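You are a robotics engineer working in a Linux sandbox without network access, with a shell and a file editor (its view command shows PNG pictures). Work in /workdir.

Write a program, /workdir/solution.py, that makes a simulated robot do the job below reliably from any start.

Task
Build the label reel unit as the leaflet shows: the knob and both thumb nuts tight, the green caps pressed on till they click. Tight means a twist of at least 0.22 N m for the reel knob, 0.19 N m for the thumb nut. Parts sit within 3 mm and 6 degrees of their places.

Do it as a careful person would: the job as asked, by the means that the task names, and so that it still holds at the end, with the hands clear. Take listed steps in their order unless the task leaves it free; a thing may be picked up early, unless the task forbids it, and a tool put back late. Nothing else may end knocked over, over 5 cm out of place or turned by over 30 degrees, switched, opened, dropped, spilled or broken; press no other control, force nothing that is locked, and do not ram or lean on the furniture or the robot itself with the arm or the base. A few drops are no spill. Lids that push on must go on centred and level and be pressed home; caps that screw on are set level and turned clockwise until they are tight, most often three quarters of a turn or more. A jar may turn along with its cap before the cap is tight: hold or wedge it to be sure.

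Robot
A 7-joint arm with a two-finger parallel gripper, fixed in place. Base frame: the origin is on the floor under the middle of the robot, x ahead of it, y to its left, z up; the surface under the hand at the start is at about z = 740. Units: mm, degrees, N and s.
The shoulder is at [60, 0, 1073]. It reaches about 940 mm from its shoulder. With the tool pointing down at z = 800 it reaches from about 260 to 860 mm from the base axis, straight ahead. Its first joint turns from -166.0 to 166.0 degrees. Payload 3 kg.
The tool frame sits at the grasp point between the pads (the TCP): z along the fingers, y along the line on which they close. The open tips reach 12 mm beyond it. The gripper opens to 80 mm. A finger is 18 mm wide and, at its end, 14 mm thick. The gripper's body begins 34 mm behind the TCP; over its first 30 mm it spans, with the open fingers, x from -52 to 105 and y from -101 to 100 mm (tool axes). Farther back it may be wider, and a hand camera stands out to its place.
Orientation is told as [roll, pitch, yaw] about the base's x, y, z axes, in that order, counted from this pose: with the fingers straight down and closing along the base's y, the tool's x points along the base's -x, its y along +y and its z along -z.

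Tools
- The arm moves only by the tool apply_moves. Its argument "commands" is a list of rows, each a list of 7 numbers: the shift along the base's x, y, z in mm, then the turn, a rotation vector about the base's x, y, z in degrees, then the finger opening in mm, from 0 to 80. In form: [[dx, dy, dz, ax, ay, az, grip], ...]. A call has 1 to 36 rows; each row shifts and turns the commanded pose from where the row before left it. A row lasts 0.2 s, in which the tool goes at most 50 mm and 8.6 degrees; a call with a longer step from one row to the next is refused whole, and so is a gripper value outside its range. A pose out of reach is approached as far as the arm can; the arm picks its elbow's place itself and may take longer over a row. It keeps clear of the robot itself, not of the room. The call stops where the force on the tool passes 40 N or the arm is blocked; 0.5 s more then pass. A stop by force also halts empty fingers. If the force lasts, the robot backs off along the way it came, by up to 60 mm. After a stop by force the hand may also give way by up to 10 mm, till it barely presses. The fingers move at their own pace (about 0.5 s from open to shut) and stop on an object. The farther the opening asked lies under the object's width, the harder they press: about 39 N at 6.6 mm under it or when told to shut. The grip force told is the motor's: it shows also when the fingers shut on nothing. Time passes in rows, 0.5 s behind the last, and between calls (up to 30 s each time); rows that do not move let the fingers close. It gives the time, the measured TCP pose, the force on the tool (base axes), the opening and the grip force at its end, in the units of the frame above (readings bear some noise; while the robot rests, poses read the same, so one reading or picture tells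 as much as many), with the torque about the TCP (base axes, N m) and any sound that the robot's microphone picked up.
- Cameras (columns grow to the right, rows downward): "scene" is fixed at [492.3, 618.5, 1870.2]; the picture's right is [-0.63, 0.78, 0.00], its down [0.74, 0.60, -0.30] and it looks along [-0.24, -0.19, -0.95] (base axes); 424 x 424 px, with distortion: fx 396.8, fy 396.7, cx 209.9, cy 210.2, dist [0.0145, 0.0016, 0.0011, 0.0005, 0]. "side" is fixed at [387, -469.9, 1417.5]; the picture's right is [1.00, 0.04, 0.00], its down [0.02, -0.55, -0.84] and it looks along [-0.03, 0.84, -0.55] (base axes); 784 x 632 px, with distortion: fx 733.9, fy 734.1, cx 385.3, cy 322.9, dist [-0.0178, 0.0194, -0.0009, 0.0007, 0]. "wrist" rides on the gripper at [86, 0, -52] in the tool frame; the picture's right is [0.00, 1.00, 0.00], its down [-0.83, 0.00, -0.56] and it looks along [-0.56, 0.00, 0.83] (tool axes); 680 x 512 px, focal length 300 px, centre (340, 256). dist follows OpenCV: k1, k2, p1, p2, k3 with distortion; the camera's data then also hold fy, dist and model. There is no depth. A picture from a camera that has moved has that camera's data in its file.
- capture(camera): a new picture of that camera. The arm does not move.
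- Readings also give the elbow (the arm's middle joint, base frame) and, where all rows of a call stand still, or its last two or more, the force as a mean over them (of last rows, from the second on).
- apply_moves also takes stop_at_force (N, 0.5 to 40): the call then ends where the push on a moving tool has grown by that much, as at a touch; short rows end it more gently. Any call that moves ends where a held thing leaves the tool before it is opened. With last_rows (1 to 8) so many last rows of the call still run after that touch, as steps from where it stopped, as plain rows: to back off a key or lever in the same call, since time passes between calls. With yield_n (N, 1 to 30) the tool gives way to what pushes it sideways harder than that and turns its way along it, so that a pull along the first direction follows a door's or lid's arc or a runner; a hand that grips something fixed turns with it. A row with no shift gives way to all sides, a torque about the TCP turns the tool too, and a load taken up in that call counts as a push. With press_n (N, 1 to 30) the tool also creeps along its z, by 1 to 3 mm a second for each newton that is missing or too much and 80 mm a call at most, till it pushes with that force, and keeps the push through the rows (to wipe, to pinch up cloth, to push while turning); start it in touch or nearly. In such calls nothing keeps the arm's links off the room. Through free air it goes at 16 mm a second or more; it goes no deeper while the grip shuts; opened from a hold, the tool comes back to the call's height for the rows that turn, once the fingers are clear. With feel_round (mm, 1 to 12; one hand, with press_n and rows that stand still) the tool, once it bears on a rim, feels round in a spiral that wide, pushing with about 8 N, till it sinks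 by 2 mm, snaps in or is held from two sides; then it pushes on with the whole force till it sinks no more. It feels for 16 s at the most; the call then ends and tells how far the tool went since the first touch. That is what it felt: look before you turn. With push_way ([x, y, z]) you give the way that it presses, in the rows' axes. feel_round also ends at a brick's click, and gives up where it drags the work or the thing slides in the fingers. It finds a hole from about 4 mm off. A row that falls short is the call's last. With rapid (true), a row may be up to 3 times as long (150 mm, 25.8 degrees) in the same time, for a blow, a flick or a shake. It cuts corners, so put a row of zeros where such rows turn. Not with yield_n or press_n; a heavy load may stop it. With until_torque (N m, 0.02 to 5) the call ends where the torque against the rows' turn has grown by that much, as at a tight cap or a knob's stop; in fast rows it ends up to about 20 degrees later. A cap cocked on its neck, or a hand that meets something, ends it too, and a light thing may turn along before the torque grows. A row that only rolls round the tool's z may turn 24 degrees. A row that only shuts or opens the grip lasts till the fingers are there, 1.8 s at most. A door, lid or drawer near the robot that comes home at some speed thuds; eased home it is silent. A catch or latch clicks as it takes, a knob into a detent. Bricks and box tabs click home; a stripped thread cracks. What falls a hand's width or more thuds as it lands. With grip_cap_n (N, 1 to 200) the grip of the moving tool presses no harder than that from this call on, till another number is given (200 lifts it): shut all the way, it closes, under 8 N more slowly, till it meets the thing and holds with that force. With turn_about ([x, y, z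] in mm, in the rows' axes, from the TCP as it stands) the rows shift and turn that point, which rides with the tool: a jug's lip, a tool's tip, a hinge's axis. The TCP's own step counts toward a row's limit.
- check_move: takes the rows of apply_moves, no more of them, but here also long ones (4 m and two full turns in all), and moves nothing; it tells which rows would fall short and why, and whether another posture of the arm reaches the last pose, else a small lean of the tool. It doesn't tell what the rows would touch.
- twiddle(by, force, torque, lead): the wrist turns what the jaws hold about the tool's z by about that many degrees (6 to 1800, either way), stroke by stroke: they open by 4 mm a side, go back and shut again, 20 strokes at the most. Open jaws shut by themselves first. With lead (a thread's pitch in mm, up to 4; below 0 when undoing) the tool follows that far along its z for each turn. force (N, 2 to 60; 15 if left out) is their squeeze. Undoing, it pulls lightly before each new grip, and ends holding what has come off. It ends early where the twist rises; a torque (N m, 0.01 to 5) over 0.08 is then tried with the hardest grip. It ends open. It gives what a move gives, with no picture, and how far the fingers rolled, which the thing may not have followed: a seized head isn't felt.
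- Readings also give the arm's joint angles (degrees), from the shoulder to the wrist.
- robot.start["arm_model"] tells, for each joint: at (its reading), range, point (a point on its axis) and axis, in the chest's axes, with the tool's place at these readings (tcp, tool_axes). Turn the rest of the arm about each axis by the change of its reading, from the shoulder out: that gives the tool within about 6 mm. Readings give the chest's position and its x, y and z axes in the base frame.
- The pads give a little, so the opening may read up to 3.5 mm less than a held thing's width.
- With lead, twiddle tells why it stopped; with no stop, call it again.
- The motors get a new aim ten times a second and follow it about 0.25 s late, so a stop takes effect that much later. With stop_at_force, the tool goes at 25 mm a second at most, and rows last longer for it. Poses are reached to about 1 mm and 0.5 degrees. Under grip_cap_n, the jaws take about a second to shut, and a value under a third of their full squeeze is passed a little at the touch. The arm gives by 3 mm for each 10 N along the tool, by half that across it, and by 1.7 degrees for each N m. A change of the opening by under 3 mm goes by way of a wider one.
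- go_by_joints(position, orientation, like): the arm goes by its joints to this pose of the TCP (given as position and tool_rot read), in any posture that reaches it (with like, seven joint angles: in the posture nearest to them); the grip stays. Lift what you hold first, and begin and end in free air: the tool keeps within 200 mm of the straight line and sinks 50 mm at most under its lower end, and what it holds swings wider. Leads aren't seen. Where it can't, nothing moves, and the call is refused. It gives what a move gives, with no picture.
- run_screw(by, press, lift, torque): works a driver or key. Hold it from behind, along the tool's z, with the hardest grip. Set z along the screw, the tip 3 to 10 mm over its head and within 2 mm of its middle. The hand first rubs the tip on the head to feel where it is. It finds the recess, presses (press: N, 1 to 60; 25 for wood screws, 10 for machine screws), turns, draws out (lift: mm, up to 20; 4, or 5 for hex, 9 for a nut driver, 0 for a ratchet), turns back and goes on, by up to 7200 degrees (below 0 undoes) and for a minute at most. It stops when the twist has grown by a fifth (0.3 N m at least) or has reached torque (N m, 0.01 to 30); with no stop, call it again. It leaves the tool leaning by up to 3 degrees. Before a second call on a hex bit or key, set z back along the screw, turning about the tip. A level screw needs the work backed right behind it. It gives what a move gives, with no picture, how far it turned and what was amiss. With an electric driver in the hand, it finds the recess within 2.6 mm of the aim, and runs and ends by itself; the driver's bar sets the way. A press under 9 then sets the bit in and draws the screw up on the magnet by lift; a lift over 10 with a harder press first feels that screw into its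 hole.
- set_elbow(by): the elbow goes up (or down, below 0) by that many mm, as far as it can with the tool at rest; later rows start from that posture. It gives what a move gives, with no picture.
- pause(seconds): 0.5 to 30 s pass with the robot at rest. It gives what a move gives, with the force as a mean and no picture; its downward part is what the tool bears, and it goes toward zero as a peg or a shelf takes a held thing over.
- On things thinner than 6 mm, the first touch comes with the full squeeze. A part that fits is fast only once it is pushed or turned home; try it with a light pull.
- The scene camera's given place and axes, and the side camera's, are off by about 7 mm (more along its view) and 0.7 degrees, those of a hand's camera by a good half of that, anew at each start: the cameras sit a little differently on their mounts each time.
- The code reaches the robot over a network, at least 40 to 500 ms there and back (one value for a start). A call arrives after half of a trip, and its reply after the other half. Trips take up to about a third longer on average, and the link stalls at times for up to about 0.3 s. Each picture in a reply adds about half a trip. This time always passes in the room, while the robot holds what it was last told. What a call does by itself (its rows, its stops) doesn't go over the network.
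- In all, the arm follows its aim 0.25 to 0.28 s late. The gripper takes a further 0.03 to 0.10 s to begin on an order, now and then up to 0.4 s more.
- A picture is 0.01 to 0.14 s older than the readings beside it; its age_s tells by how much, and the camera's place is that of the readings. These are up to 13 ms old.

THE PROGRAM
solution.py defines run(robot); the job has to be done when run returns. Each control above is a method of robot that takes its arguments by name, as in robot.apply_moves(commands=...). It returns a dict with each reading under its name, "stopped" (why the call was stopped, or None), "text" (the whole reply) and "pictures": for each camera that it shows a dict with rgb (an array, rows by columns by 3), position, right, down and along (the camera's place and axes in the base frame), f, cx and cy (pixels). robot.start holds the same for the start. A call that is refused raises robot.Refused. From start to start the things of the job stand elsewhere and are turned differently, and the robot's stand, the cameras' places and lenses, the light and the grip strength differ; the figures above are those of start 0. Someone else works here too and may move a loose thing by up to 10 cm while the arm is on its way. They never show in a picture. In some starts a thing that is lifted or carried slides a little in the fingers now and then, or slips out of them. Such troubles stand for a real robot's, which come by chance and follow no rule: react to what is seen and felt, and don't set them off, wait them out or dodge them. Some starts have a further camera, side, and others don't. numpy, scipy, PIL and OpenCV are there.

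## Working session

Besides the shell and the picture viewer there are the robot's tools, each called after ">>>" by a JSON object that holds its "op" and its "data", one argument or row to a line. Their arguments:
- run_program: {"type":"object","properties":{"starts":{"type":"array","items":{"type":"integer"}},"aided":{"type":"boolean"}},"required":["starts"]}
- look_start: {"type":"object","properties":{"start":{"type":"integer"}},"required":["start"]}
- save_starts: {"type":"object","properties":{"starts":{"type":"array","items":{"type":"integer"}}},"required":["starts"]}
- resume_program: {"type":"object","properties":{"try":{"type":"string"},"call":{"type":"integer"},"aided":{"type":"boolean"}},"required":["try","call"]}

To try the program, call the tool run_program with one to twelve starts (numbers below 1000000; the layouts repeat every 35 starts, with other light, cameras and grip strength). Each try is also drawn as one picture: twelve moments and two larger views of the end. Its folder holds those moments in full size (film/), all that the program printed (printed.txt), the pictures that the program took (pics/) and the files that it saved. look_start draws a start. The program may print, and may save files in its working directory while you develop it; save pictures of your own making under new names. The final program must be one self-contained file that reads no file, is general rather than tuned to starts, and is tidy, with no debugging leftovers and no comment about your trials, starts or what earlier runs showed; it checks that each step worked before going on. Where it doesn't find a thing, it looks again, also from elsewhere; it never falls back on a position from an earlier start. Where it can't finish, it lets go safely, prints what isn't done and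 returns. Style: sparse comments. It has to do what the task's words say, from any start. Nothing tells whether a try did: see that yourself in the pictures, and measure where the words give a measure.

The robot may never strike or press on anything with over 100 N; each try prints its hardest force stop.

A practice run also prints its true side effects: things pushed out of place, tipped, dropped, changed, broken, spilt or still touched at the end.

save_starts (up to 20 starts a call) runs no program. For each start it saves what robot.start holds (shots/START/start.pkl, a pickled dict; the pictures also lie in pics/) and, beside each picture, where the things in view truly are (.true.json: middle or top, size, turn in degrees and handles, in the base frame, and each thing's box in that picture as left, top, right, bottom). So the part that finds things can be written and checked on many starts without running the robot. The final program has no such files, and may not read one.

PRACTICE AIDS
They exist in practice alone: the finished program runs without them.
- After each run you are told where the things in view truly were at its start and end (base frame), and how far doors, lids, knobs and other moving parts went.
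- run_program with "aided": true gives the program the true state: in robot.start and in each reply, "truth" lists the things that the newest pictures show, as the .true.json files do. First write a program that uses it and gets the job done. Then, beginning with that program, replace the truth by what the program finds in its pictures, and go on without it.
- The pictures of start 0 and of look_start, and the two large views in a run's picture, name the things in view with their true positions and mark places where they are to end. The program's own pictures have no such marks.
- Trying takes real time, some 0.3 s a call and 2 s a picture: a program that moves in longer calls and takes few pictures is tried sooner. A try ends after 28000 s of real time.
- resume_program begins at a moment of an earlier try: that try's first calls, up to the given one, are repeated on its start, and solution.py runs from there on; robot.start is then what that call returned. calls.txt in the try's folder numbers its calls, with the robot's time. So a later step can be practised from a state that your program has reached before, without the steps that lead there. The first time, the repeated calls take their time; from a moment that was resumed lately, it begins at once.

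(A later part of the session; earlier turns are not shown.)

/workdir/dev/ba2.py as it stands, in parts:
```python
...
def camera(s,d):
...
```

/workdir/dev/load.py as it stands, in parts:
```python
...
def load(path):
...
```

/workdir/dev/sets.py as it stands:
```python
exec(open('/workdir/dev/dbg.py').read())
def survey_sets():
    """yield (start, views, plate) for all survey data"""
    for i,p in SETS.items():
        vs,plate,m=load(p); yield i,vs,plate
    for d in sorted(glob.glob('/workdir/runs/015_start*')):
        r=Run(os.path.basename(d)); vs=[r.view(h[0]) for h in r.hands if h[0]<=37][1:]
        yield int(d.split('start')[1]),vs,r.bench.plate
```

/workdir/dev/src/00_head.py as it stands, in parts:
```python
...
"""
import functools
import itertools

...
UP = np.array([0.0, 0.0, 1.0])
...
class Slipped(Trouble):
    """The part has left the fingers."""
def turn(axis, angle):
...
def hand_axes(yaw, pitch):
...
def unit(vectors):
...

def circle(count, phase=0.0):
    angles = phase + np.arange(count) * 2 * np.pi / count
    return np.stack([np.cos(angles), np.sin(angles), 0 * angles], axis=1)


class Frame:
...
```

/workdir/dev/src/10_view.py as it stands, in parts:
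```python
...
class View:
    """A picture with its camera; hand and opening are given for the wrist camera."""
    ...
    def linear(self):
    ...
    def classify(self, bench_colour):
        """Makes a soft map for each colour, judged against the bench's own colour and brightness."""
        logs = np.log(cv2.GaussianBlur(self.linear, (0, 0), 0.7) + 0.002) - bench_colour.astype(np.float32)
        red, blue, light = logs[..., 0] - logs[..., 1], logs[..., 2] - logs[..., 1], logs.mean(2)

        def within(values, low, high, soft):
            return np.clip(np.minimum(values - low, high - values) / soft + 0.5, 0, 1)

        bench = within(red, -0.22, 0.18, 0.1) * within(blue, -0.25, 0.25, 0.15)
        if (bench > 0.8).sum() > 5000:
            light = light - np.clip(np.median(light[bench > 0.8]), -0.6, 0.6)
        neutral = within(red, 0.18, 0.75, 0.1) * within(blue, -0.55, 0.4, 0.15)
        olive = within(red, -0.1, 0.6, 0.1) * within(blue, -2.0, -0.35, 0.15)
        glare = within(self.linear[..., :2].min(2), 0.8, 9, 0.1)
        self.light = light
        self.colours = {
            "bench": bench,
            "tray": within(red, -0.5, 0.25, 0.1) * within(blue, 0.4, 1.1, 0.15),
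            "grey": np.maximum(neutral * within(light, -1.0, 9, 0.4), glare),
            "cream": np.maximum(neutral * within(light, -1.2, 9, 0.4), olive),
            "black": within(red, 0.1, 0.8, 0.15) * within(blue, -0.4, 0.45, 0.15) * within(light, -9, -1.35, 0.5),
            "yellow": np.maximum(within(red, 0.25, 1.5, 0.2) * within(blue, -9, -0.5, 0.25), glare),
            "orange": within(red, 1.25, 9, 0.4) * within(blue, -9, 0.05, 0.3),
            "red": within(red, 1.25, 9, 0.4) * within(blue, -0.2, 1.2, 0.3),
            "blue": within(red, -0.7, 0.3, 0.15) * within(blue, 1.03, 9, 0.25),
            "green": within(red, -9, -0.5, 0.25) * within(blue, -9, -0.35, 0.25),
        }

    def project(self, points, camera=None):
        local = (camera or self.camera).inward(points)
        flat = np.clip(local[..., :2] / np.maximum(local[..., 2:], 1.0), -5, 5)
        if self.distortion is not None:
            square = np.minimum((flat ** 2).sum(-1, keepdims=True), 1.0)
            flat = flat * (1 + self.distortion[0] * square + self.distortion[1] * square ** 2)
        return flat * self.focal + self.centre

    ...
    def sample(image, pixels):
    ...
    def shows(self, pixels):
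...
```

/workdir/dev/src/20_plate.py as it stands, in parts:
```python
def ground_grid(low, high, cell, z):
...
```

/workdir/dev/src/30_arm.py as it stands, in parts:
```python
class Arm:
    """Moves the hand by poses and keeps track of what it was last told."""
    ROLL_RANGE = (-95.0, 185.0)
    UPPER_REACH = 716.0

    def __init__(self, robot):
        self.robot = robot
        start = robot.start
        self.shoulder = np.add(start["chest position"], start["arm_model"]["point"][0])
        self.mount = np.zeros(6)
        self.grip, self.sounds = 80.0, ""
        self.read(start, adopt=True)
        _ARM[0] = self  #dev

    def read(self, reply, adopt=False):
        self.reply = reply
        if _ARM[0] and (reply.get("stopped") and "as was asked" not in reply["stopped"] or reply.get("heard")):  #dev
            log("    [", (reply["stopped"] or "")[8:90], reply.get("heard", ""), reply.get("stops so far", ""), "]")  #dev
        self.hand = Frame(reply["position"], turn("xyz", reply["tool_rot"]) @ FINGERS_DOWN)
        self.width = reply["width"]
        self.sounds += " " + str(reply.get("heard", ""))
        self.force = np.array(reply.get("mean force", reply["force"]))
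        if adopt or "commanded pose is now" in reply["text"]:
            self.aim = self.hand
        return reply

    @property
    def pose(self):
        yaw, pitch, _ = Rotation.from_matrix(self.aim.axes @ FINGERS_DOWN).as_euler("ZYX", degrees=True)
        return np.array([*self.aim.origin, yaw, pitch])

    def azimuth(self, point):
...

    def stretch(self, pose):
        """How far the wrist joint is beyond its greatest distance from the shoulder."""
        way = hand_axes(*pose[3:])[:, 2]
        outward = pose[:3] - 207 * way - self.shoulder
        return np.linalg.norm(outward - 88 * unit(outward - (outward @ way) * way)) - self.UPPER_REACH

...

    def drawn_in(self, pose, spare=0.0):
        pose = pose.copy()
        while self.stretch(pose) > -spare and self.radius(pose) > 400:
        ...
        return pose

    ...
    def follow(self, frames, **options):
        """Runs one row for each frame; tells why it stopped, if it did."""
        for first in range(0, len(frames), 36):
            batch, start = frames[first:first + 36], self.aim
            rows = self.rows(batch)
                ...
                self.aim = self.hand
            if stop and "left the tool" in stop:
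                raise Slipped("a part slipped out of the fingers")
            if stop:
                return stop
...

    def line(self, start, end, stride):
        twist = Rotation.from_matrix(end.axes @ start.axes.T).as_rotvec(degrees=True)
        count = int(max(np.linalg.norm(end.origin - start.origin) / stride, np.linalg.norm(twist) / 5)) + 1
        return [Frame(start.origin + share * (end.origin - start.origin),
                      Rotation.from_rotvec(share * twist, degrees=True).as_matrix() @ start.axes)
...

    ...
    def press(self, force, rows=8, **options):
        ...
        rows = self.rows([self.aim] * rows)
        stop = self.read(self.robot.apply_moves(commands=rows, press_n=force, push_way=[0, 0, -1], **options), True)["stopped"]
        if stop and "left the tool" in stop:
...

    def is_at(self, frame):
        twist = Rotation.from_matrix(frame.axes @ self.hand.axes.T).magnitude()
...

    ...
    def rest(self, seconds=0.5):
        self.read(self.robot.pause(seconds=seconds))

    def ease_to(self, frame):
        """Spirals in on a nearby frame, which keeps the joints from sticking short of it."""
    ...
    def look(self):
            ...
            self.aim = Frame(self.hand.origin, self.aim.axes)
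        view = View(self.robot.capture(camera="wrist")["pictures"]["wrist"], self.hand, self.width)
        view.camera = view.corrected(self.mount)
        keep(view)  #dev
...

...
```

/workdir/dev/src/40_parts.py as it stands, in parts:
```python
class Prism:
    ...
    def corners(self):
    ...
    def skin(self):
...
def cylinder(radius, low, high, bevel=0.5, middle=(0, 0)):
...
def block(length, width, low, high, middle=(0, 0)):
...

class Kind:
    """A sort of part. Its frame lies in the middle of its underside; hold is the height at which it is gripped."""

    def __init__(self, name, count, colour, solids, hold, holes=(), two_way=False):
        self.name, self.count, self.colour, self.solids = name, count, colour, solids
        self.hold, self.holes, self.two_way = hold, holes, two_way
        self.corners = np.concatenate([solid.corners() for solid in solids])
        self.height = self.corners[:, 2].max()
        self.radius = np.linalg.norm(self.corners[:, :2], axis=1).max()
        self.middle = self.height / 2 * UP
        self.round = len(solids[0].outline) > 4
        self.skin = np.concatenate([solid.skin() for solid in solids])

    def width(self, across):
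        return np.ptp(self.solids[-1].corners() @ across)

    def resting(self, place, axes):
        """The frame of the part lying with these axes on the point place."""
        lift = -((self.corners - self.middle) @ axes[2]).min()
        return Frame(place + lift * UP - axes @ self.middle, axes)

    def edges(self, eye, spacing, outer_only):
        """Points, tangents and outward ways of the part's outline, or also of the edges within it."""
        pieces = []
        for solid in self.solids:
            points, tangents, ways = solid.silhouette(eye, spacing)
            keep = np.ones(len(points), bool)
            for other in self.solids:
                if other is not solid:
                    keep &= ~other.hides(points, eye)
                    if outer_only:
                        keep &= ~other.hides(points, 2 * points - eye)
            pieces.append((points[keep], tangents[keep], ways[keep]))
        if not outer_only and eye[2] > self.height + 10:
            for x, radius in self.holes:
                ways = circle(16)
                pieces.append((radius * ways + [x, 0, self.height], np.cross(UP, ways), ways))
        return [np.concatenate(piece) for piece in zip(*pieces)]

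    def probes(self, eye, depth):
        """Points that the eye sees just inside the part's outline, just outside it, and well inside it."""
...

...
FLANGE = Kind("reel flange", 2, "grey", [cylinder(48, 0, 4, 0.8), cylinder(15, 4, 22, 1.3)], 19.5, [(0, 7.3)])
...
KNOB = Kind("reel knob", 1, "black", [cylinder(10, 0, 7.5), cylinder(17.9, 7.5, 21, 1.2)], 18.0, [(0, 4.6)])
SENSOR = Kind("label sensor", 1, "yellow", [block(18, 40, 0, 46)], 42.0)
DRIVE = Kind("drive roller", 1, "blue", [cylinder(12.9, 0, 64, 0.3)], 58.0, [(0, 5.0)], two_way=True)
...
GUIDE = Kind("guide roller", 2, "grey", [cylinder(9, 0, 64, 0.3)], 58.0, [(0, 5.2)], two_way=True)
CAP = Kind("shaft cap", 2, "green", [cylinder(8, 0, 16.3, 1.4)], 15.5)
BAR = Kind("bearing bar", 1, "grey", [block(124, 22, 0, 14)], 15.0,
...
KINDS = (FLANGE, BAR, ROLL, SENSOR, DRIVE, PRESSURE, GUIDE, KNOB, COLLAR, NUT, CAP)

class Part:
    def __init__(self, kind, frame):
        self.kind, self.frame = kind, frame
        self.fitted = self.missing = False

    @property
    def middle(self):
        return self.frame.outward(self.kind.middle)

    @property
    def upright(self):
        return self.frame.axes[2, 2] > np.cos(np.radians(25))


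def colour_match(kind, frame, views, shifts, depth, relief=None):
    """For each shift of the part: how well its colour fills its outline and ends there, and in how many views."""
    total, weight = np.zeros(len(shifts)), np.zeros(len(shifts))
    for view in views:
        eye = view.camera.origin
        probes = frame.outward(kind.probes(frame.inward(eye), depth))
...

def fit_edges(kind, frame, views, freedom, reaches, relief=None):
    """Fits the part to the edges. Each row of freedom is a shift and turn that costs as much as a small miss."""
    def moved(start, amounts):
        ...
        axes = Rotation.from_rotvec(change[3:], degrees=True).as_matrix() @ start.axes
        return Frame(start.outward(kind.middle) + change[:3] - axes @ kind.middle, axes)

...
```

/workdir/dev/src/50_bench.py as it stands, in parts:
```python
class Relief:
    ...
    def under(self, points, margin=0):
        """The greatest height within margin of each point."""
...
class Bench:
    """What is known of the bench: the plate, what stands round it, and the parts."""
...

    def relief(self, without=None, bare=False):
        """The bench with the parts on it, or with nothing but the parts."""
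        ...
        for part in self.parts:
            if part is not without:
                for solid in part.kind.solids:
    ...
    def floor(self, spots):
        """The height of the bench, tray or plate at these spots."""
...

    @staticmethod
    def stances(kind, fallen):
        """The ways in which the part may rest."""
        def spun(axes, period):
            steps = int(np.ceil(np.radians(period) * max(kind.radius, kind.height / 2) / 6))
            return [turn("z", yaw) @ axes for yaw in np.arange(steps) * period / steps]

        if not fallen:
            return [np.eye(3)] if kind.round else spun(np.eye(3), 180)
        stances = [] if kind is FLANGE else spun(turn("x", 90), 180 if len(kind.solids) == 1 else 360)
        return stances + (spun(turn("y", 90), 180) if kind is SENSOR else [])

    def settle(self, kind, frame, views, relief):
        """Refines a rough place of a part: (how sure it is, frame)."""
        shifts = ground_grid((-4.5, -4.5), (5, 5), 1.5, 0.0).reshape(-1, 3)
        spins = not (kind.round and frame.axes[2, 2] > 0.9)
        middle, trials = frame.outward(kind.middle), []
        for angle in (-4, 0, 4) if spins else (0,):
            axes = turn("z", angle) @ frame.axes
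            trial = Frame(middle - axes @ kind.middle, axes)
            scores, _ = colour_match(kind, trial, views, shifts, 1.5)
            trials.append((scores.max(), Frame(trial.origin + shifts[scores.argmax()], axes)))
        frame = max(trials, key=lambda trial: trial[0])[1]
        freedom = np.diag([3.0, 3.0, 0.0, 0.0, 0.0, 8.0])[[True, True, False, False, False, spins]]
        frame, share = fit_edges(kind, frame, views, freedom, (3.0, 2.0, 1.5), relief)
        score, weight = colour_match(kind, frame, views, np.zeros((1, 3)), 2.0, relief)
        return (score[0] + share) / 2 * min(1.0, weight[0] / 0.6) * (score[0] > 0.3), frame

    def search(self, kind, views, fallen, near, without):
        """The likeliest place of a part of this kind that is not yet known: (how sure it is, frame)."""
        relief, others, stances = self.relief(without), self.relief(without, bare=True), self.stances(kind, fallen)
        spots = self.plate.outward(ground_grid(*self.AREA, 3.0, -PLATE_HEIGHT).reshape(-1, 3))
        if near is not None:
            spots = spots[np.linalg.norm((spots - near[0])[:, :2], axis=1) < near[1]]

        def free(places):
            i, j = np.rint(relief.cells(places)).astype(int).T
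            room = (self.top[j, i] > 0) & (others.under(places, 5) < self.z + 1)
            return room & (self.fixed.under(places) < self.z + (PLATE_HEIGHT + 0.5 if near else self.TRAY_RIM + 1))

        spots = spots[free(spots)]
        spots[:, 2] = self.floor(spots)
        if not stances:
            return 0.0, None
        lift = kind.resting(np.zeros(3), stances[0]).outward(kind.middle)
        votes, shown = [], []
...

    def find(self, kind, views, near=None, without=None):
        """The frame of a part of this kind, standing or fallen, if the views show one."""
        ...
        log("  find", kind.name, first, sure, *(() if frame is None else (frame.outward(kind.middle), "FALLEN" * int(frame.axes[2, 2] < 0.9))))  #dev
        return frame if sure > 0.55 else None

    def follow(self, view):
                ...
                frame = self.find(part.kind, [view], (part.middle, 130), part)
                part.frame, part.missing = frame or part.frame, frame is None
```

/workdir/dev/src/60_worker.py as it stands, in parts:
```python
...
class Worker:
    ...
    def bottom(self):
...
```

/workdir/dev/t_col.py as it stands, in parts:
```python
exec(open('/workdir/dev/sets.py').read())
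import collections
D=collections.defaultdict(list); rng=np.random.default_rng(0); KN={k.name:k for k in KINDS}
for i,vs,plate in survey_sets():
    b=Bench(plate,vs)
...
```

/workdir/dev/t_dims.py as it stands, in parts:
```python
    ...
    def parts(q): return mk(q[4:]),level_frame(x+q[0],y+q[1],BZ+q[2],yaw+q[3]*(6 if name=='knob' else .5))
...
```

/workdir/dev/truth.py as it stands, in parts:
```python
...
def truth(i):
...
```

View /workdir/dev/t.png

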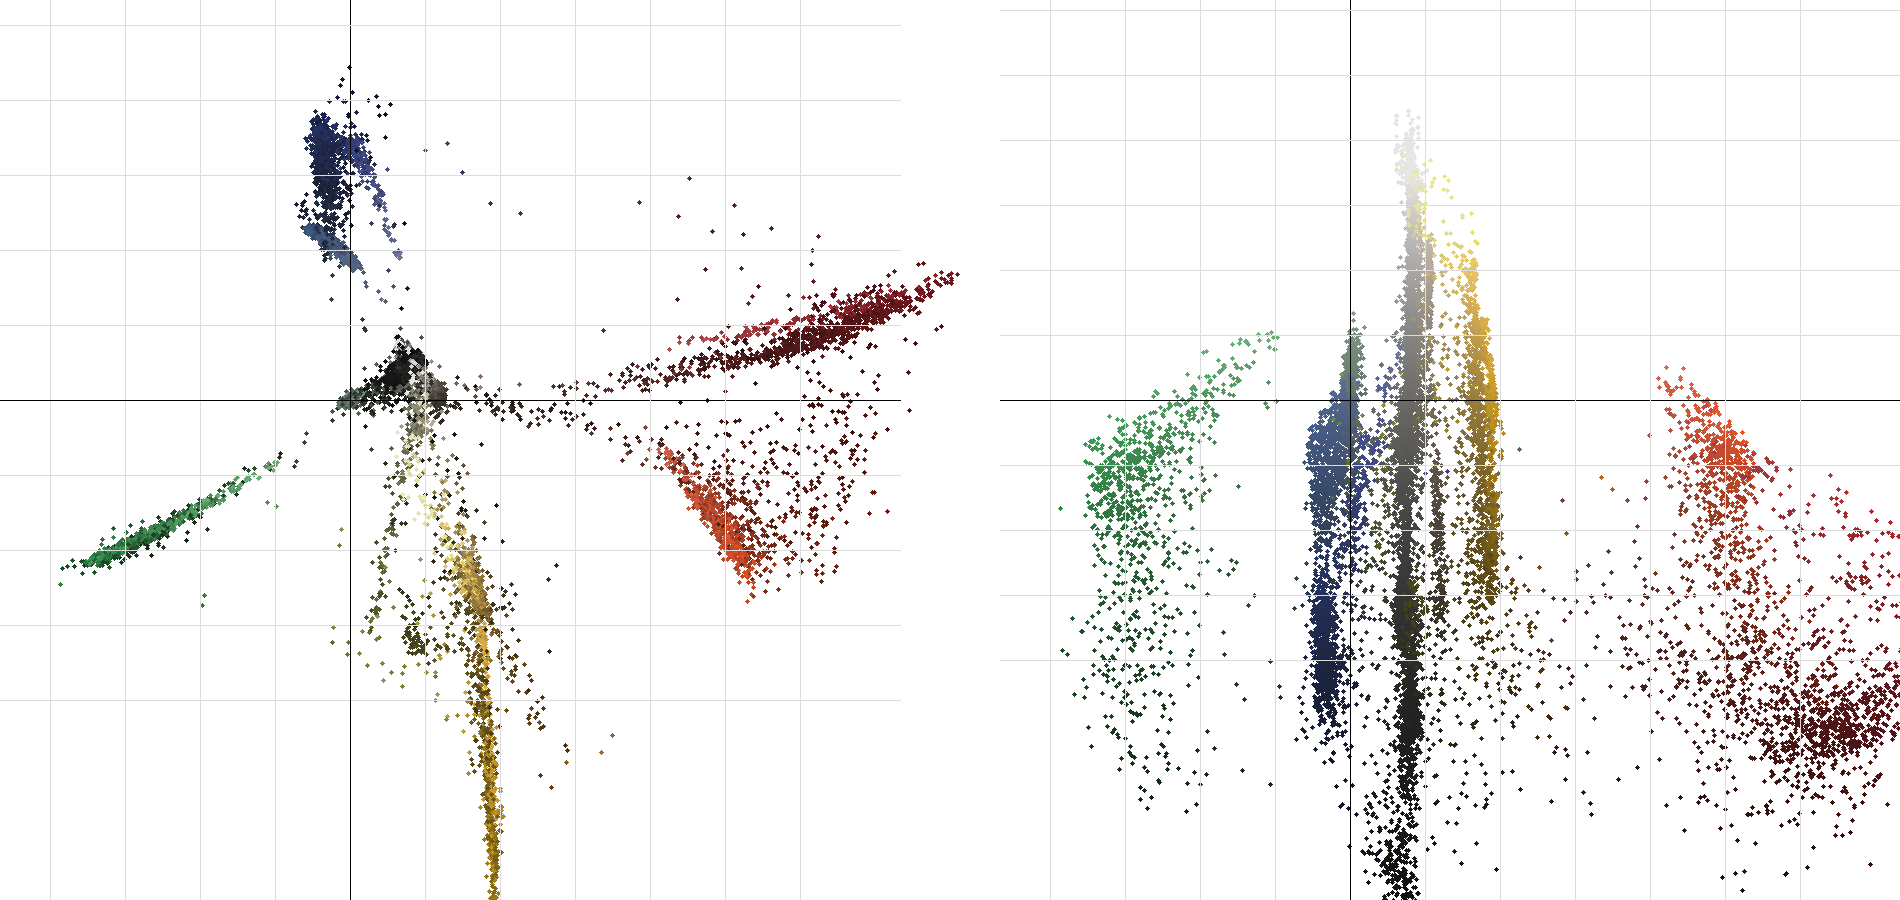

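```bash
cd /workdir; python3 - <<'E'
p='dev/src/10_view.py'; s=open(p).read()
a=s.index("        bench = within("); b=s.index("    def project(")
s=s[:a]+'''        bench = within(red, -0.2, 0.19, 0.1) * within(blue, -0.22, 0.22, 0.15)
        if (bench > 0.8).sum() > 5000:
            light = light - np.clip(np.median(light[bench > 0.8]), -0.6, 0.6)
        neutral = within(red, 0.2, 0.75, 0.1) * within(blue, -0.4, 0.55, 0.15)
        olive = within(red, -0.05, 0.62, 0.1) * within(blue, -1.9, -0.25, 0.15)
        glare = within(self.linear[..., :2].min(2), 0.8, 9, 0.1)
        deep_blue = within(red, -0.7, 0.4, 0.15) * within(blue + 0.8 * red, 1.1, 9, 0.2)
        self.light = light
        self.colours = {
            "bench": bench,
            "tray": within(red, -0.5, 0.25, 0.1) * within(blue, 0.55, 1.3, 0.15),
            "grey": np.maximum(neutral * within(light, -0.9, 9, 0.4), glare),
            "cream": np.maximum(neutral * within(light, -1.1, 9, 0.4), olive),
            "black": within(red, 0.12, 0.8, 0.15) * within(blue, -0.25, 0.6, 0.15) * within(light, -9, -1.65, 0.7),
            "yellow": np.maximum(within(red, 0.28, 1.5, 0.2) * within(blue, -9, -0.35, 0.25), glare),
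            "orange": within(red, 1.25, 9, 0.4) * within(blue, -9, 0.15, 0.3),
            "red": within(red, 1.25, 9, 0.4) * within(blue, -0.1, 1.35, 0.3),
            "blue": deep_blue,
            "green": within(red, -9, -0.45, 0.25) * within(blue, -9, -0.22, 0.25),
        }

'''+s[b:]
s=s.replace('''        deep_blue = within(red, -0.7, 0.4, 0.15) * within(blue + 0.8 * red, 1.1, 9, 0.2)
''','').replace('"blue": deep_blue','"blue": within(red, -0.7, 0.4, 0.15) * within(blue + 0.8 * red, 1.1, 9, 0.2)')
open(p,'w').write(s)
E
cat > dev/t_det.py <<'E'
exec(open('/workdir/dev/sets.py').read())
last=[]
def log(*a): last[:]=a
def tr(i,kind): return [t for t in truth(i) if t['name'].endswith(kind.name)]
for i,vs,plate in survey_sets():
    if len(sys.argv)>1 and str(i) not in sys.argv[1:]: continue
    t0=time.time()
    b=Bench(plate,vs); out=[]; t1=time.time()
    for kind in KINDS:
        for n in range(kind.count):
            f=b.find(kind,vs); s=last[3]
            if f is None: out.append(kind.name[-4:]+f' NONE{s:.2f}'); continue
            part=Part(kind,f); b.parts.append(part)
            e=min((part.middle-t['centre']-[0,0,b.z-740] for t in tr(i,kind)),key=np.linalg.norm,default=np.zeros(3))
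            out.append(f"{kind.name.split()[-1][:3]} {s*100:.0f}"+last[-1]+(f" ERR{e}" if np.linalg.norm(e)>2.5 else ''))
    t2=time.time()
    nxt=[round(float(b.search(k,vs,False,None,None)[0]),2) for k in KINDS]
    print(i,f'{t2-t1:.0f}s',len(b.trays),' '.join(out),'| next',[n for n in nxt if n>.4])
E
python3 dev/t_det.py
```

```text
Still running in the background as job /tmp/bash_jobs.1000/463386f07566 (pid 3628).
```

```bash
cat /tmp/bash_jobs.1000/463386f07566/std*
```

```text
2 20s 2 fla 88 fla 85 bar 81 rol 83 sen 91 rol 86 rol 93 rol 87 rol 85 kno 79 col 93 nut 85 nut 85 cap 79 cap 83FALLEN | next [0.41]
4 48s 2 fla 75 fla 72 bar 73 rol 67 sen 77 rol 84 rol 95 rol 85 rol 78 kno 75 col 78 nut 82 nut 80 cap 93 cap 88 | next [0.51]
7 23s 2 fla 90 fla 89 bar 78 rol 90 sen 88 rol 77 rol 95 rol 83 rol 83 kno 96 col 91 nut 90 nut 89 cap 87 cap 81 | next [0.43]
9 22s 2 fla 88 fla 85 bar 81 rol 89 sen 95 rol 81 rol 95 rol 90 rol 87 kno 92 col 88 nut 90 nut 87 cap 96 cap 90 | next [0.49, 0.5]
14 28s 2 fla 87 fla 82 bar 76 rol 84 sen 88 rol 74 rol 94 rol 80 rol 76 kno 90 col 91 nut 88 nut 86 cap 94 cap 78 | next [0.42]
16 28s 2 fla 91 fla 79 bar 82 rol 93 sen 97 rol 95 rol 97 rol 91 rol 88 kno 92 col 88 nut 91 nut 87 cap 89 cap 84 | next [0.41]
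19 71s 2 fla 81 fla 79 bar 75 rol 74 sen 82 rol 84 rol 67 rol 72 rol 68 ERR[-3.04 -2.03 -0.  ] kno 79 col 90 nut 68 nut 64 cap 84 cap 73 | next [0.44]
25 23s 2 fla 94 fla 89 bar 82 rol 78 sen 88 rol 73 rol 97 rol 83 rol 82 kno 89 col 90 nut 89 nut 82 cap 97 cap 90 | next [0.45]
26 40s 2 fla 88 fla 84 bar 79 rol 70 sen 94 rol 75 rol 97 rol 87 rol 80 kno 89 col 92 nut 90 nut 80 cap 95 cap 86 | next [0.46]
27 22s 2 fla 86 fla 86 bar 81 rol 80 sen 86 rol 80 rol 94 rol 85 rol 84 kno 92 col 92 nut 85 nut 84 cap 84 cap 83 | next []
0 25s 2 fla 87 fla 85 bar 81 rol 85 sen 91 rol 83 rol 91 rol 82 rol 81 kno 80 col 92 nut 85 nut 83 cap 90 cap 82 | next [0.42]
1 25s 2 fla 96 fla 87 bar 78 rol 89 sen 93 rol 83 rol 97 rol 90 rol 87 kno 92 col 90 nut 90 nut 87 cap 90 cap 89 | next [0.47]
3 30s 2 fla 89 fla 86 bar 86 rol 84 sen 92 rol 83 rol 94 rol 89 rol 85 kno 91 col 89 nut 89 nut 85 cap 93 cap 87 | next [0.48]
4 43s 2 fla 84 fla 82 bar 70 rol 87 sen 92 rol 85 rol 96 rol 85 rol 85 kno 90 col 91 nut 87 nut 81 cap 88 cap 86 | next [0.47]
5 25s 2 fla 85 fla 81 bar 82 rol 82 sen 96 rol 82 rol 93 rol 87 rol 83 kno 93 col 88 nut 87 nut 84 cap 87 cap 86 | next [0.53, 0.45]
6 45s 2 fla 86 fla 85 bar 73 rol 91 sen 94 rol 77 rol 94 rol 90 rol 80 kno 96 col 90 nut 89 nut 87 cap 96 cap 95 | next []
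```

```bash
cd /workdir; python3 - <<'E'
import pickle,numpy as np
np.set_printoptions(suppress=True,precision=2,linewidth=200)
for i in (0,5):
    s=pickle.load(open(f'shots/{i}/start.pkl','rb')); m=s['arm_model']
    for k,v in m.items(): print(k,np.array(v).tolist() if k!='x' else '')
    print(s['chest position'],s['elbow'],s['position'],s['tool_rot'])
E
cat runs/015_start*/log.txt | grep " grip " | sed 's/.* j //' | tr -d '[],' | awk '{for(i=1;i<=7;i++){if(NR==1||$i<a[i])a[i]=$i; if(NR==1||$i>b[i])b[i]=$i}} END{for(i=1;i<=7;i++)print a[i],b[i]}'
cat runs/015_start*/log.txt | grep " hold " | tr -d '[]' | awk '($7*$7+$9*$9>2.2 || $10-$6>0.08 || $6<0.5)' | cut -c1-100
```

```text
at [40.06, -13.03, 1.44, 129.15, 0.36, 63.89, 41.29]
range [[-164.0, 164.0], [-99.0, 99.0], [-164.0, 164.0], [6.0, 174.0], [-164.0, 164.0], [-33.0, 179.0], [-209.0, 119.0]]
point [[60.0, 0.0, 0.0], [60.0, 0.0, 0.0], [5.5, -45.9, 307.9], [65.6, 7.4, 326.5], [351.6, 259.4, 231.5], [351.6, 259.4, 231.5], [417.7, 317.4, 124.5]]
axis [[0.0, 0.0, 1.0], [-0.6435, 0.7654, 0.0], [-0.1726, -0.1451, 0.9742], [-0.6621, 0.7494, -0.0057], [0.6746, 0.5926, -0.4403], [-0.66, 0.7513, -0.0001], [-0.0001, -0.0001, -1.0]]
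slides [False, False, False, False, False, False, False]
tcp [417.7, 317.4, 24.5]
tool_axes [[-1.0, -0.0001, 0.0001], [-0.0001, 1.0, -0.0001], [-0.0001, -0.0001, -1.0]]
[0.1, -0.0, 1073.0] [63.8, 6.5, 1398.9] [417.6, 317.4, 1097.6] [0.0, 0.0, 0.0]
at [62.99, -18.4, -6.98, 134.26, -2.44, 64.05, 57.44]
range [[-164.0, 164.0], [-99.0, 99.0], [-164.0, 164.0], [6.0, 174.0], [-164.0, 164.0], [-33.0, 179.0], [-209.0, 119.0]]
point [[60.0, 0.0, 0.0], [60.0, 0.0, 0.0], [14.7, -88.9, 299.8], [58.9, -24.2, 325.7], [267.1, 295.3, 231.7], [267.1, 295.3, 231.7], [314.4, 369.5, 124.7]]
axis [[0.0, 0.0, 1.0], [-0.891, 0.4541, 0.0], [-0.1434, -0.2813, 0.9489], [-0.832, 0.5534, 0.0383], [0.4838, 0.7578, -0.4378], [-0.8428, 0.5382, 0.0001], [-0.0001, -0.0001, -1.0]]
slides [False, False, False, False, False, False, False]
tcp [314.4, 369.5, 24.7]
tool_axes [[-1.0, 0.0, 0.0001], [0.0, 1.0, -0.0001], [-0.0001, -0.0001, -1.0]]
[0.1, 0.1, 1072.9] [58.3, -22.5, 1401.4] [314.4, 369.5, 1097.7] [0.0, 0.0, 0.0]
-23 88
20 79
-26 31
42 155
-24 47
-18 94
-78 108
140|350   hold -2.7 -0.0 1.3 0.71 -2.9 0.0 1.4 0.71
139|283   hold -2.4 0.0 1.0 0.74 -2.9 -0.0 1.2 0.76
230|636   hold -0.2 -0.0 0.1 0.60 -2.6 -0.0 3.1 0.55
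63|153   hold 0.0 -0.0 -0.3 0.79 7.3 -0.0 -3.9 0.61
87|201   hold -0.2 0.0 0.3 0.48 -0.2 0.0 0.3 0.53
150|338   hold -3.0 -0.0 1.2 0.74 4.8 -0.0 -2.3 0.55
284|816   hold -1.0 -0.0 0.2 1.00 -2.2 0.0 0.7 1.00
302|850   hold 1.4 -0.0 -1.1 0.78 7.8 -0.0 -6.1 0.71
366|976   hold -1.1 -0.0 0.6 0.89 -1.4 0.0 0.7 0.89
168|341   hold -2.5 0.0 1.1 0.69 -2.8 0.0 1.2 0.72
322|837   hold -0.0 0.0 1.4 1.00 -0.3 -0.0 1.6 1.00
157|329   hold -2.6 0.0 1.3 0.68 -3.0 -0.0 1.5 0.71
244|661   hold -1.1 -0.0 1.4 1.00 -1.2 -0.0 1.5 1.00
```

```bash
cd /workdir; cp -r dev/src dev/src_015; python3 - <<'E'
def sub(p,old,new,cnt=1):
    s=open(p).read(); assert old in s,(p,old); open(p,'w').write(s.replace(old,new,cnt))
def between(p,a,b,new):
    s=open(p).read(); i=s.index(a); j=s.index(b,i) if b else len(s); open(p,'w').write(s[:i]+new+s[j:])
H,A,P,B='dev/src/00_head.py','dev/src/30_arm.py','dev/src/40_parts.py','dev/src/50_bench.py'
sub(H,'import functools\n','import collections\nimport functools\n')
sub(H,'''def circle(''','''def angle_between(first, second):
    return np.degrees(np.arccos(np.clip(unit(first) @ unit(second), -1, 1)))


def swing(start, end):
    """The least turn that takes one direction to another."""
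    return Rotation.from_rotvec(unit(np.cross(start, end)) * angle_between(start, end), degrees=True).as_matrix()


def circle(''')

# ---- arm
sub(A,'''        self.grip, self.sounds = 80.0, ""''','''        self.grip, self.sounds, self.held_width = 80.0, "", None''')
sub(A,'''            self.aim = self.hand
        return reply
''','''            self.aim = self.hand
        return reply

    def check_grip(self):
        if self.held_width and (self.width < self.held_width - 5 or "left the tool" in (self.reply["stopped"] or "")):
            self.held_width = None
            raise Slipped("it slipped out of the fingers")
''')
between(A,'    def stretch(self','    def drawn_in','''    def wrist(self, pose):
        """The wrist joint's place, from the shoulder."""
        way = hand_axes(*pose[3:])[:, 2]
        outward = pose[:3] - 207 * way - self.shoulder
        return outward - 88 * unit(outward - (outward @ way) * way)

    def stretch(self, pose):
        """How far the wrist joint is beyond its greatest distance from the shoulder."""
        return np.linalg.norm(self.wrist(pose)) - self.UPPER_ARM - self.FOREARM + 3.5

    def reaches(self, pose):
        wrist, way, roll = self.wrist(pose), hand_axes(*pose[3:])[:, 2], self.roll(pose)
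        span, ahead = np.linalg.norm(wrist), unit(wrist * [1, 1, 0])
        if self.stretch(pose) > 0 or min(self.radius(pose), self.radius(pose[:3] - 207 * way)) < 270:
            return False
        inner = np.arccos((span ** 2 + self.FOREARM ** 2 - self.UPPER_ARM ** 2) / (2 * span * self.FOREARM))
        slope = np.arcsin(wrist[2] / span) - inner - np.radians(12)
        bend = np.degrees(np.arcsin(way @ (np.sin(slope) * ahead - np.cos(slope) * UP)))
        aside = abs(np.degrees(np.arcsin(way @ np.cross(UP, ahead))))
        return bend > 0.7 * aside - 22 and self.ROLL_RANGE[0] + aside / 2 <= roll <= self.ROLL_RANGE[1]

''')
sub(A,'    UPPER_REACH = 716.0\n','    UPPER_ARM, FOREARM = 326.6, 392.8\n')
sub(A,'''        for first in range(0, len(frames), 36):
''','''        frames = [step for last, frame in zip([self.aim] + frames, frames) for step in self.line(last, frame, 48, 8.4)]
        for first in range(0, len(frames), 36):
''')
sub(A,'''            if stop and "left the tool" in stop:
                raise Slipped("a part slipped out of the fingers")
            if stop:''','''            self.check_grip()
            if stop:''')
between(A,'    def line(self','        return [Frame(start','''    @staticmethod
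    def line(start, end, stride, sweep=5.0):
        twist = Rotation.from_matrix(end.axes @ start.axes.T).as_rotvec(degrees=True)
        count = int(max(np.linalg.norm(end.origin - start.origin) / stride, np.linalg.norm(twist) / sweep)) + 1
''')
between(A,'        stop = self.read(self.robot.apply_moves(commands=rows, press_n','    def is_at','''        self.read(self.robot.apply_moves(commands=rows, press_n=force, push_way=[0, 0, -1], **options), adopt=True)
        self.check_grip()

''')
sub(A,'''        self.read(self.robot.pause(seconds=seconds))
''','''        self.read(self.robot.pause(seconds=seconds))
        self.check_grip()
''')
sub(A,'''        view = View(self.robot.capture(camera="wrist")["pictures"]["wrist"], self.hand, self.width)
''','''        reply = self.robot.capture(camera="wrist")
        self.sounds += " " + str(reply.get("heard", ""))
        self.truth = reply.get("truth")  #dev
        view = View(reply["pictures"]["wrist"], self.hand, self.width)
''')

# ---- parts
between(P,'class Kind:','    def edges(self','''class Kind:
    """A sort of part, with its frame in the middle of its underside.

    Its last solid is gripped, at height hold. Holes (x, radius) lie in its top; marks (point, normal, radius)
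    are dark openings that tell its top from its bottom. A two-way part is the same either way up.
    """

    def __init__(self, name, count, colour, solids, hold, holes=(), marks=(), two_way=False):
        self.name, self.count, self.colour, self.solids = name, count, colour, solids
        self.hold, self.holes, self.marks, self.two_way = hold, holes, marks, two_way
        self.corners = np.concatenate([solid.corners() for solid in solids])
        self.height = self.corners[:, 2].max()
        self.radius = np.linalg.norm(self.corners[:, :2], axis=1).max()
        self.middle = self.height / 2 * UP
        self.round = len(solids[0].outline) > 4
        self.skin = np.concatenate([solid.skin() for solid in solids])

    def face(self, way):
        """The direction nearest to way in which the part lies flat against a plane."""
        if self.round and abs(way[2]) < 0.707:
            return unit(way * [1, 1, 0])
        return np.sign(way) * (np.arange(3) == np.argmax(np.abs(way)))

    def squared(self, axes, way):
        """The axes, turned so that the part lies flat against a plane with the normal way."""
        return swing(axes @ self.face(way @ axes), way) @ axes

    def width(self, across):
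        face = self.face(np.array(across, float))
        return self.height if face[2] else np.ptp(self.solids[-1].corners() @ face)

    def about(self, middle, axes):
        return Frame(middle - axes @ self.middle, axes)

    def resting(self, place, axes):
        """The frame of the part lying with these axes on the point place."""
        return self.about(place - ((self.corners - self.middle) @ axes[2]).min() * UP, axes)

    def attitudes(self, leans):
        """The part's axes for these leans, in all directions."""
        found = []
        for lean, hinge in itertools.product(leans, "x" if self.round else "xy"):
            period = 180 if lean % 90 == 0 and len(self.solids) == 1 else 360
            steps = int(np.ceil(np.radians(period) * max(self.radius, self.height / 2) / 6))
            steps = 1 if self.round and lean % 180 == 0 else steps
            if lean or hinge == "x":
                found += [turn("z", k * period / steps) @ turn(hinge, lean) for k in range(steps)]
        return found

''')
sub(P,'[block(18, 40, 0, 46)], 42.0)','''[block(18, 40, 0, 46)], 42.0,
              marks=[((9 * side, 0, 33), (side, 0, 0), 5) for side in (-1, 1)]
              + [((0, 11 * side, 0), (0, 0, -1), 3.5) for side in (-1, 1)])''')
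sub(P,'[cylinder(8, 0, 16.3, 1.4)], 15.5)','[cylinder(8, 0, 16.3, 1.4)], 15.5, marks=[((0, 0, 0), (0, 0, -1), 4)])')
between(P,'class Part:','def colour_match','''class Part:
    """A part on the bench; it is doubtful when it may be lying in any way, and missing when its place is not known."""

    def __init__(self, kind, frame):
        self.kind, self.frame = kind, frame
        self.fitted = self.missing = False
        self.doubtful = not self.upright
        self.failed_grasps = []

    @property
    def middle(self):
        return self.frame.outward(self.kind.middle)

    @property
    def upright(self):
        return angle_between(self.frame.axes[:, 2], UP) < 5


''')
sub(P,'''def fit_edges(''','''def mark_match(kind, frame, views):
    """How clearly the part's dark openings show where they should; below 0 if they do not."""
    votes = []
    for view, (point, normal, radius) in itertools.product(views, kind.marks):
        point, normal = frame.outward(point), frame.axes @ normal
        ring = radius * circle(12) @ np.linalg.svd([normal])[2][[1, 2, 0]]
        inner, outer = view.project(point + 0.5 * ring), view.project(point + 1.5 * ring)
        if angle_between(view.camera.origin - point, normal) < 68 and view.shows(outer).all():
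            darker = np.median(view.sample(view.light, outer)) - view.sample(view.light, inner).mean()
            votes.append(np.clip(darker, 0, 0.6) - 0.2)
    return np.mean(votes) if votes else 0.0


def fit_edges(''')
sub(P,'''        return Frame(start.outward(kind.middle) + change[:3] - axes @ kind.middle, axes)''','''        return kind.about(start.outward(kind.middle) + change[:3], axes)''')

# ---- bench
sub(B,'''    def relief(self, without=None, bare=False):''','''    def relief(self, *without, bare=False):''')
sub(B,'if part is not without:','if part not in without and not part.missing:')
between(B,'    @staticmethod\n    def stances','    def search','''    @staticmethod
    def sureness(kind, frame, views, share, relief):
        score, weight = colour_match(kind, frame, views, np.zeros((1, 3)), 2.0, relief)
        return (score[0] + share) / 2 * min(1.0, weight[0] / 0.6) * (score[0] > 0.3)

    def settle(self, kind, frame, views, relief):
        """Refines a rough place of a part, keeping its height and lean: (how sure it is, frame)."""
        shifts = ground_grid((-4.5, -4.5), (5, 5), 1.5, 0.0).reshape(-1, 3)
        spins = not (kind.round and abs(frame.axes[2, 2]) > 0.95)
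        trials = []
        for angle in (-4, 0, 4) if spins else (0,):
            trial = kind.about(frame.outward(kind.middle), turn("z", angle) @ frame.axes)
            scores, _ = colour_match(kind, trial, views, shifts, 1.5)
            trials.append((scores.max(), Frame(trial.origin + shifts[scores.argmax()], trial.axes)))
        frame = max(trials, key=lambda trial: trial[0])[1]
        freedom = np.diag([3.0, 3.0, 0.0, 0.0, 0.0, 8.0])[[True, True, False, False, False, spins]]
        frame, share = fit_edges(kind, frame, views, freedom, (3.0, 2.0, 1.5), relief)
        return self.sureness(kind, frame, views, share, relief), frame

    def identify(self, part, views):
        """Works out how the part lies, from close views of it: (how sure it is, frame)."""
        kind, relief = part.kind, self.relief(part)
        place = np.array([*part.middle[:2], self.floor(part.middle[None])[0]])
        shifts = ground_grid((-15, -15), (16, 16), 3.0, 0.0).reshape(-1, 3)
        rough = []
        for axes in kind.attitudes((0, 14, 38, 65, 90) + ((115, 150, 180) if len(kind.solids) > 1 else ())):
            frame = kind.resting(place, axes)
            scores, _ = colour_match(kind, frame, views, shifts, 2.0, relief)
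            rough.append((scores.max(), frame.outward(kind.middle) + shifts[scores.argmax()], axes))
        rough.sort(key=lambda entry: -entry[0])
        flips = [np.eye(3)] if kind.two_way else [np.eye(3), turn("y", 180)]
        found = []
        for (_, middle, axes), flip in itertools.product(rough[:5] + [next(r for r in rough if r[2][2, 2] > 0.999)], flips):
            freedom = np.diag([3.0, 3.0, 2.0, 8.0, 8.0, 8.0])
            frame, share = fit_edges(kind, kind.about(middle, axes @ flip), views, freedom, (6, 4, 2.5, 1.5), relief)
            sure = self.sureness(kind, frame, views, share, relief) + 0.3 * mark_match(kind, frame, views)
            flat = kind.squared(frame.axes, UP)
            if angle_between(flat[2], frame.axes[2]) < 5:
                sure, frame = sure + 0.02, kind.about(frame.outward(kind.middle), flat)
            found.append((sure, frame))
        log("  identify", sorted({(round(float(s), 2), round(angle_between(f.axes[:, 2], UP))) for s, f in found}, reverse=True)[:6].__repr__())  #dev
        sure, frame = max(found, key=lambda entry: entry[0])
        if kind.two_way and frame.axes[2, 2] < 0:
            frame = kind.about(frame.outward(kind.middle), frame.axes @ turn("y", 180))
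        return sure, frame

''')
sub(B,'''        relief, others, stances = self.relief(without), self.relief(without, bare=True), self.stances(kind, fallen)
''','''        relief, others = self.relief(without), self.relief(without, bare=True)
        stances = kind.attitudes([0] if not fallen else [20] if kind is FLANGE else [90])
''')
sub(B,'others.under(places, 5) < self.z + 1)','others.under(places, 5) < self.z + 4.5)')
sub(B,'''        if not stances:
            return 0.0, None
''','')
sub(B,'''    def find(self, kind, views, near=None, without=None):''','''    def find(self, kind, views, near=None, without=None, enough=0.55):''')
sub(B,'return frame if sure > 0.55 else None','return frame if sure > enough else None')
sub(B,'''                part.frame, part.missing = frame or part.frame, frame is None''','''                part.frame, part.missing = frame or part.frame, frame is None
                part.doubtful |= not part.upright''')
E
grep -n "attitudes" dev/src/*.py
```

```text
dev/src/40_parts.py:93:    def attitudes(self, leans):
dev/src/50_bench.py:165:        for axes in kind.attitudes((0, 14, 38, 65, 90) + ((115, 150, 180) if len(kind.solids) > 1 else ())):
dev/src/50_bench.py:189:        stances = kind.attitudes([0] if not fallen else [20] if kind is FLANGE else [90])
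```

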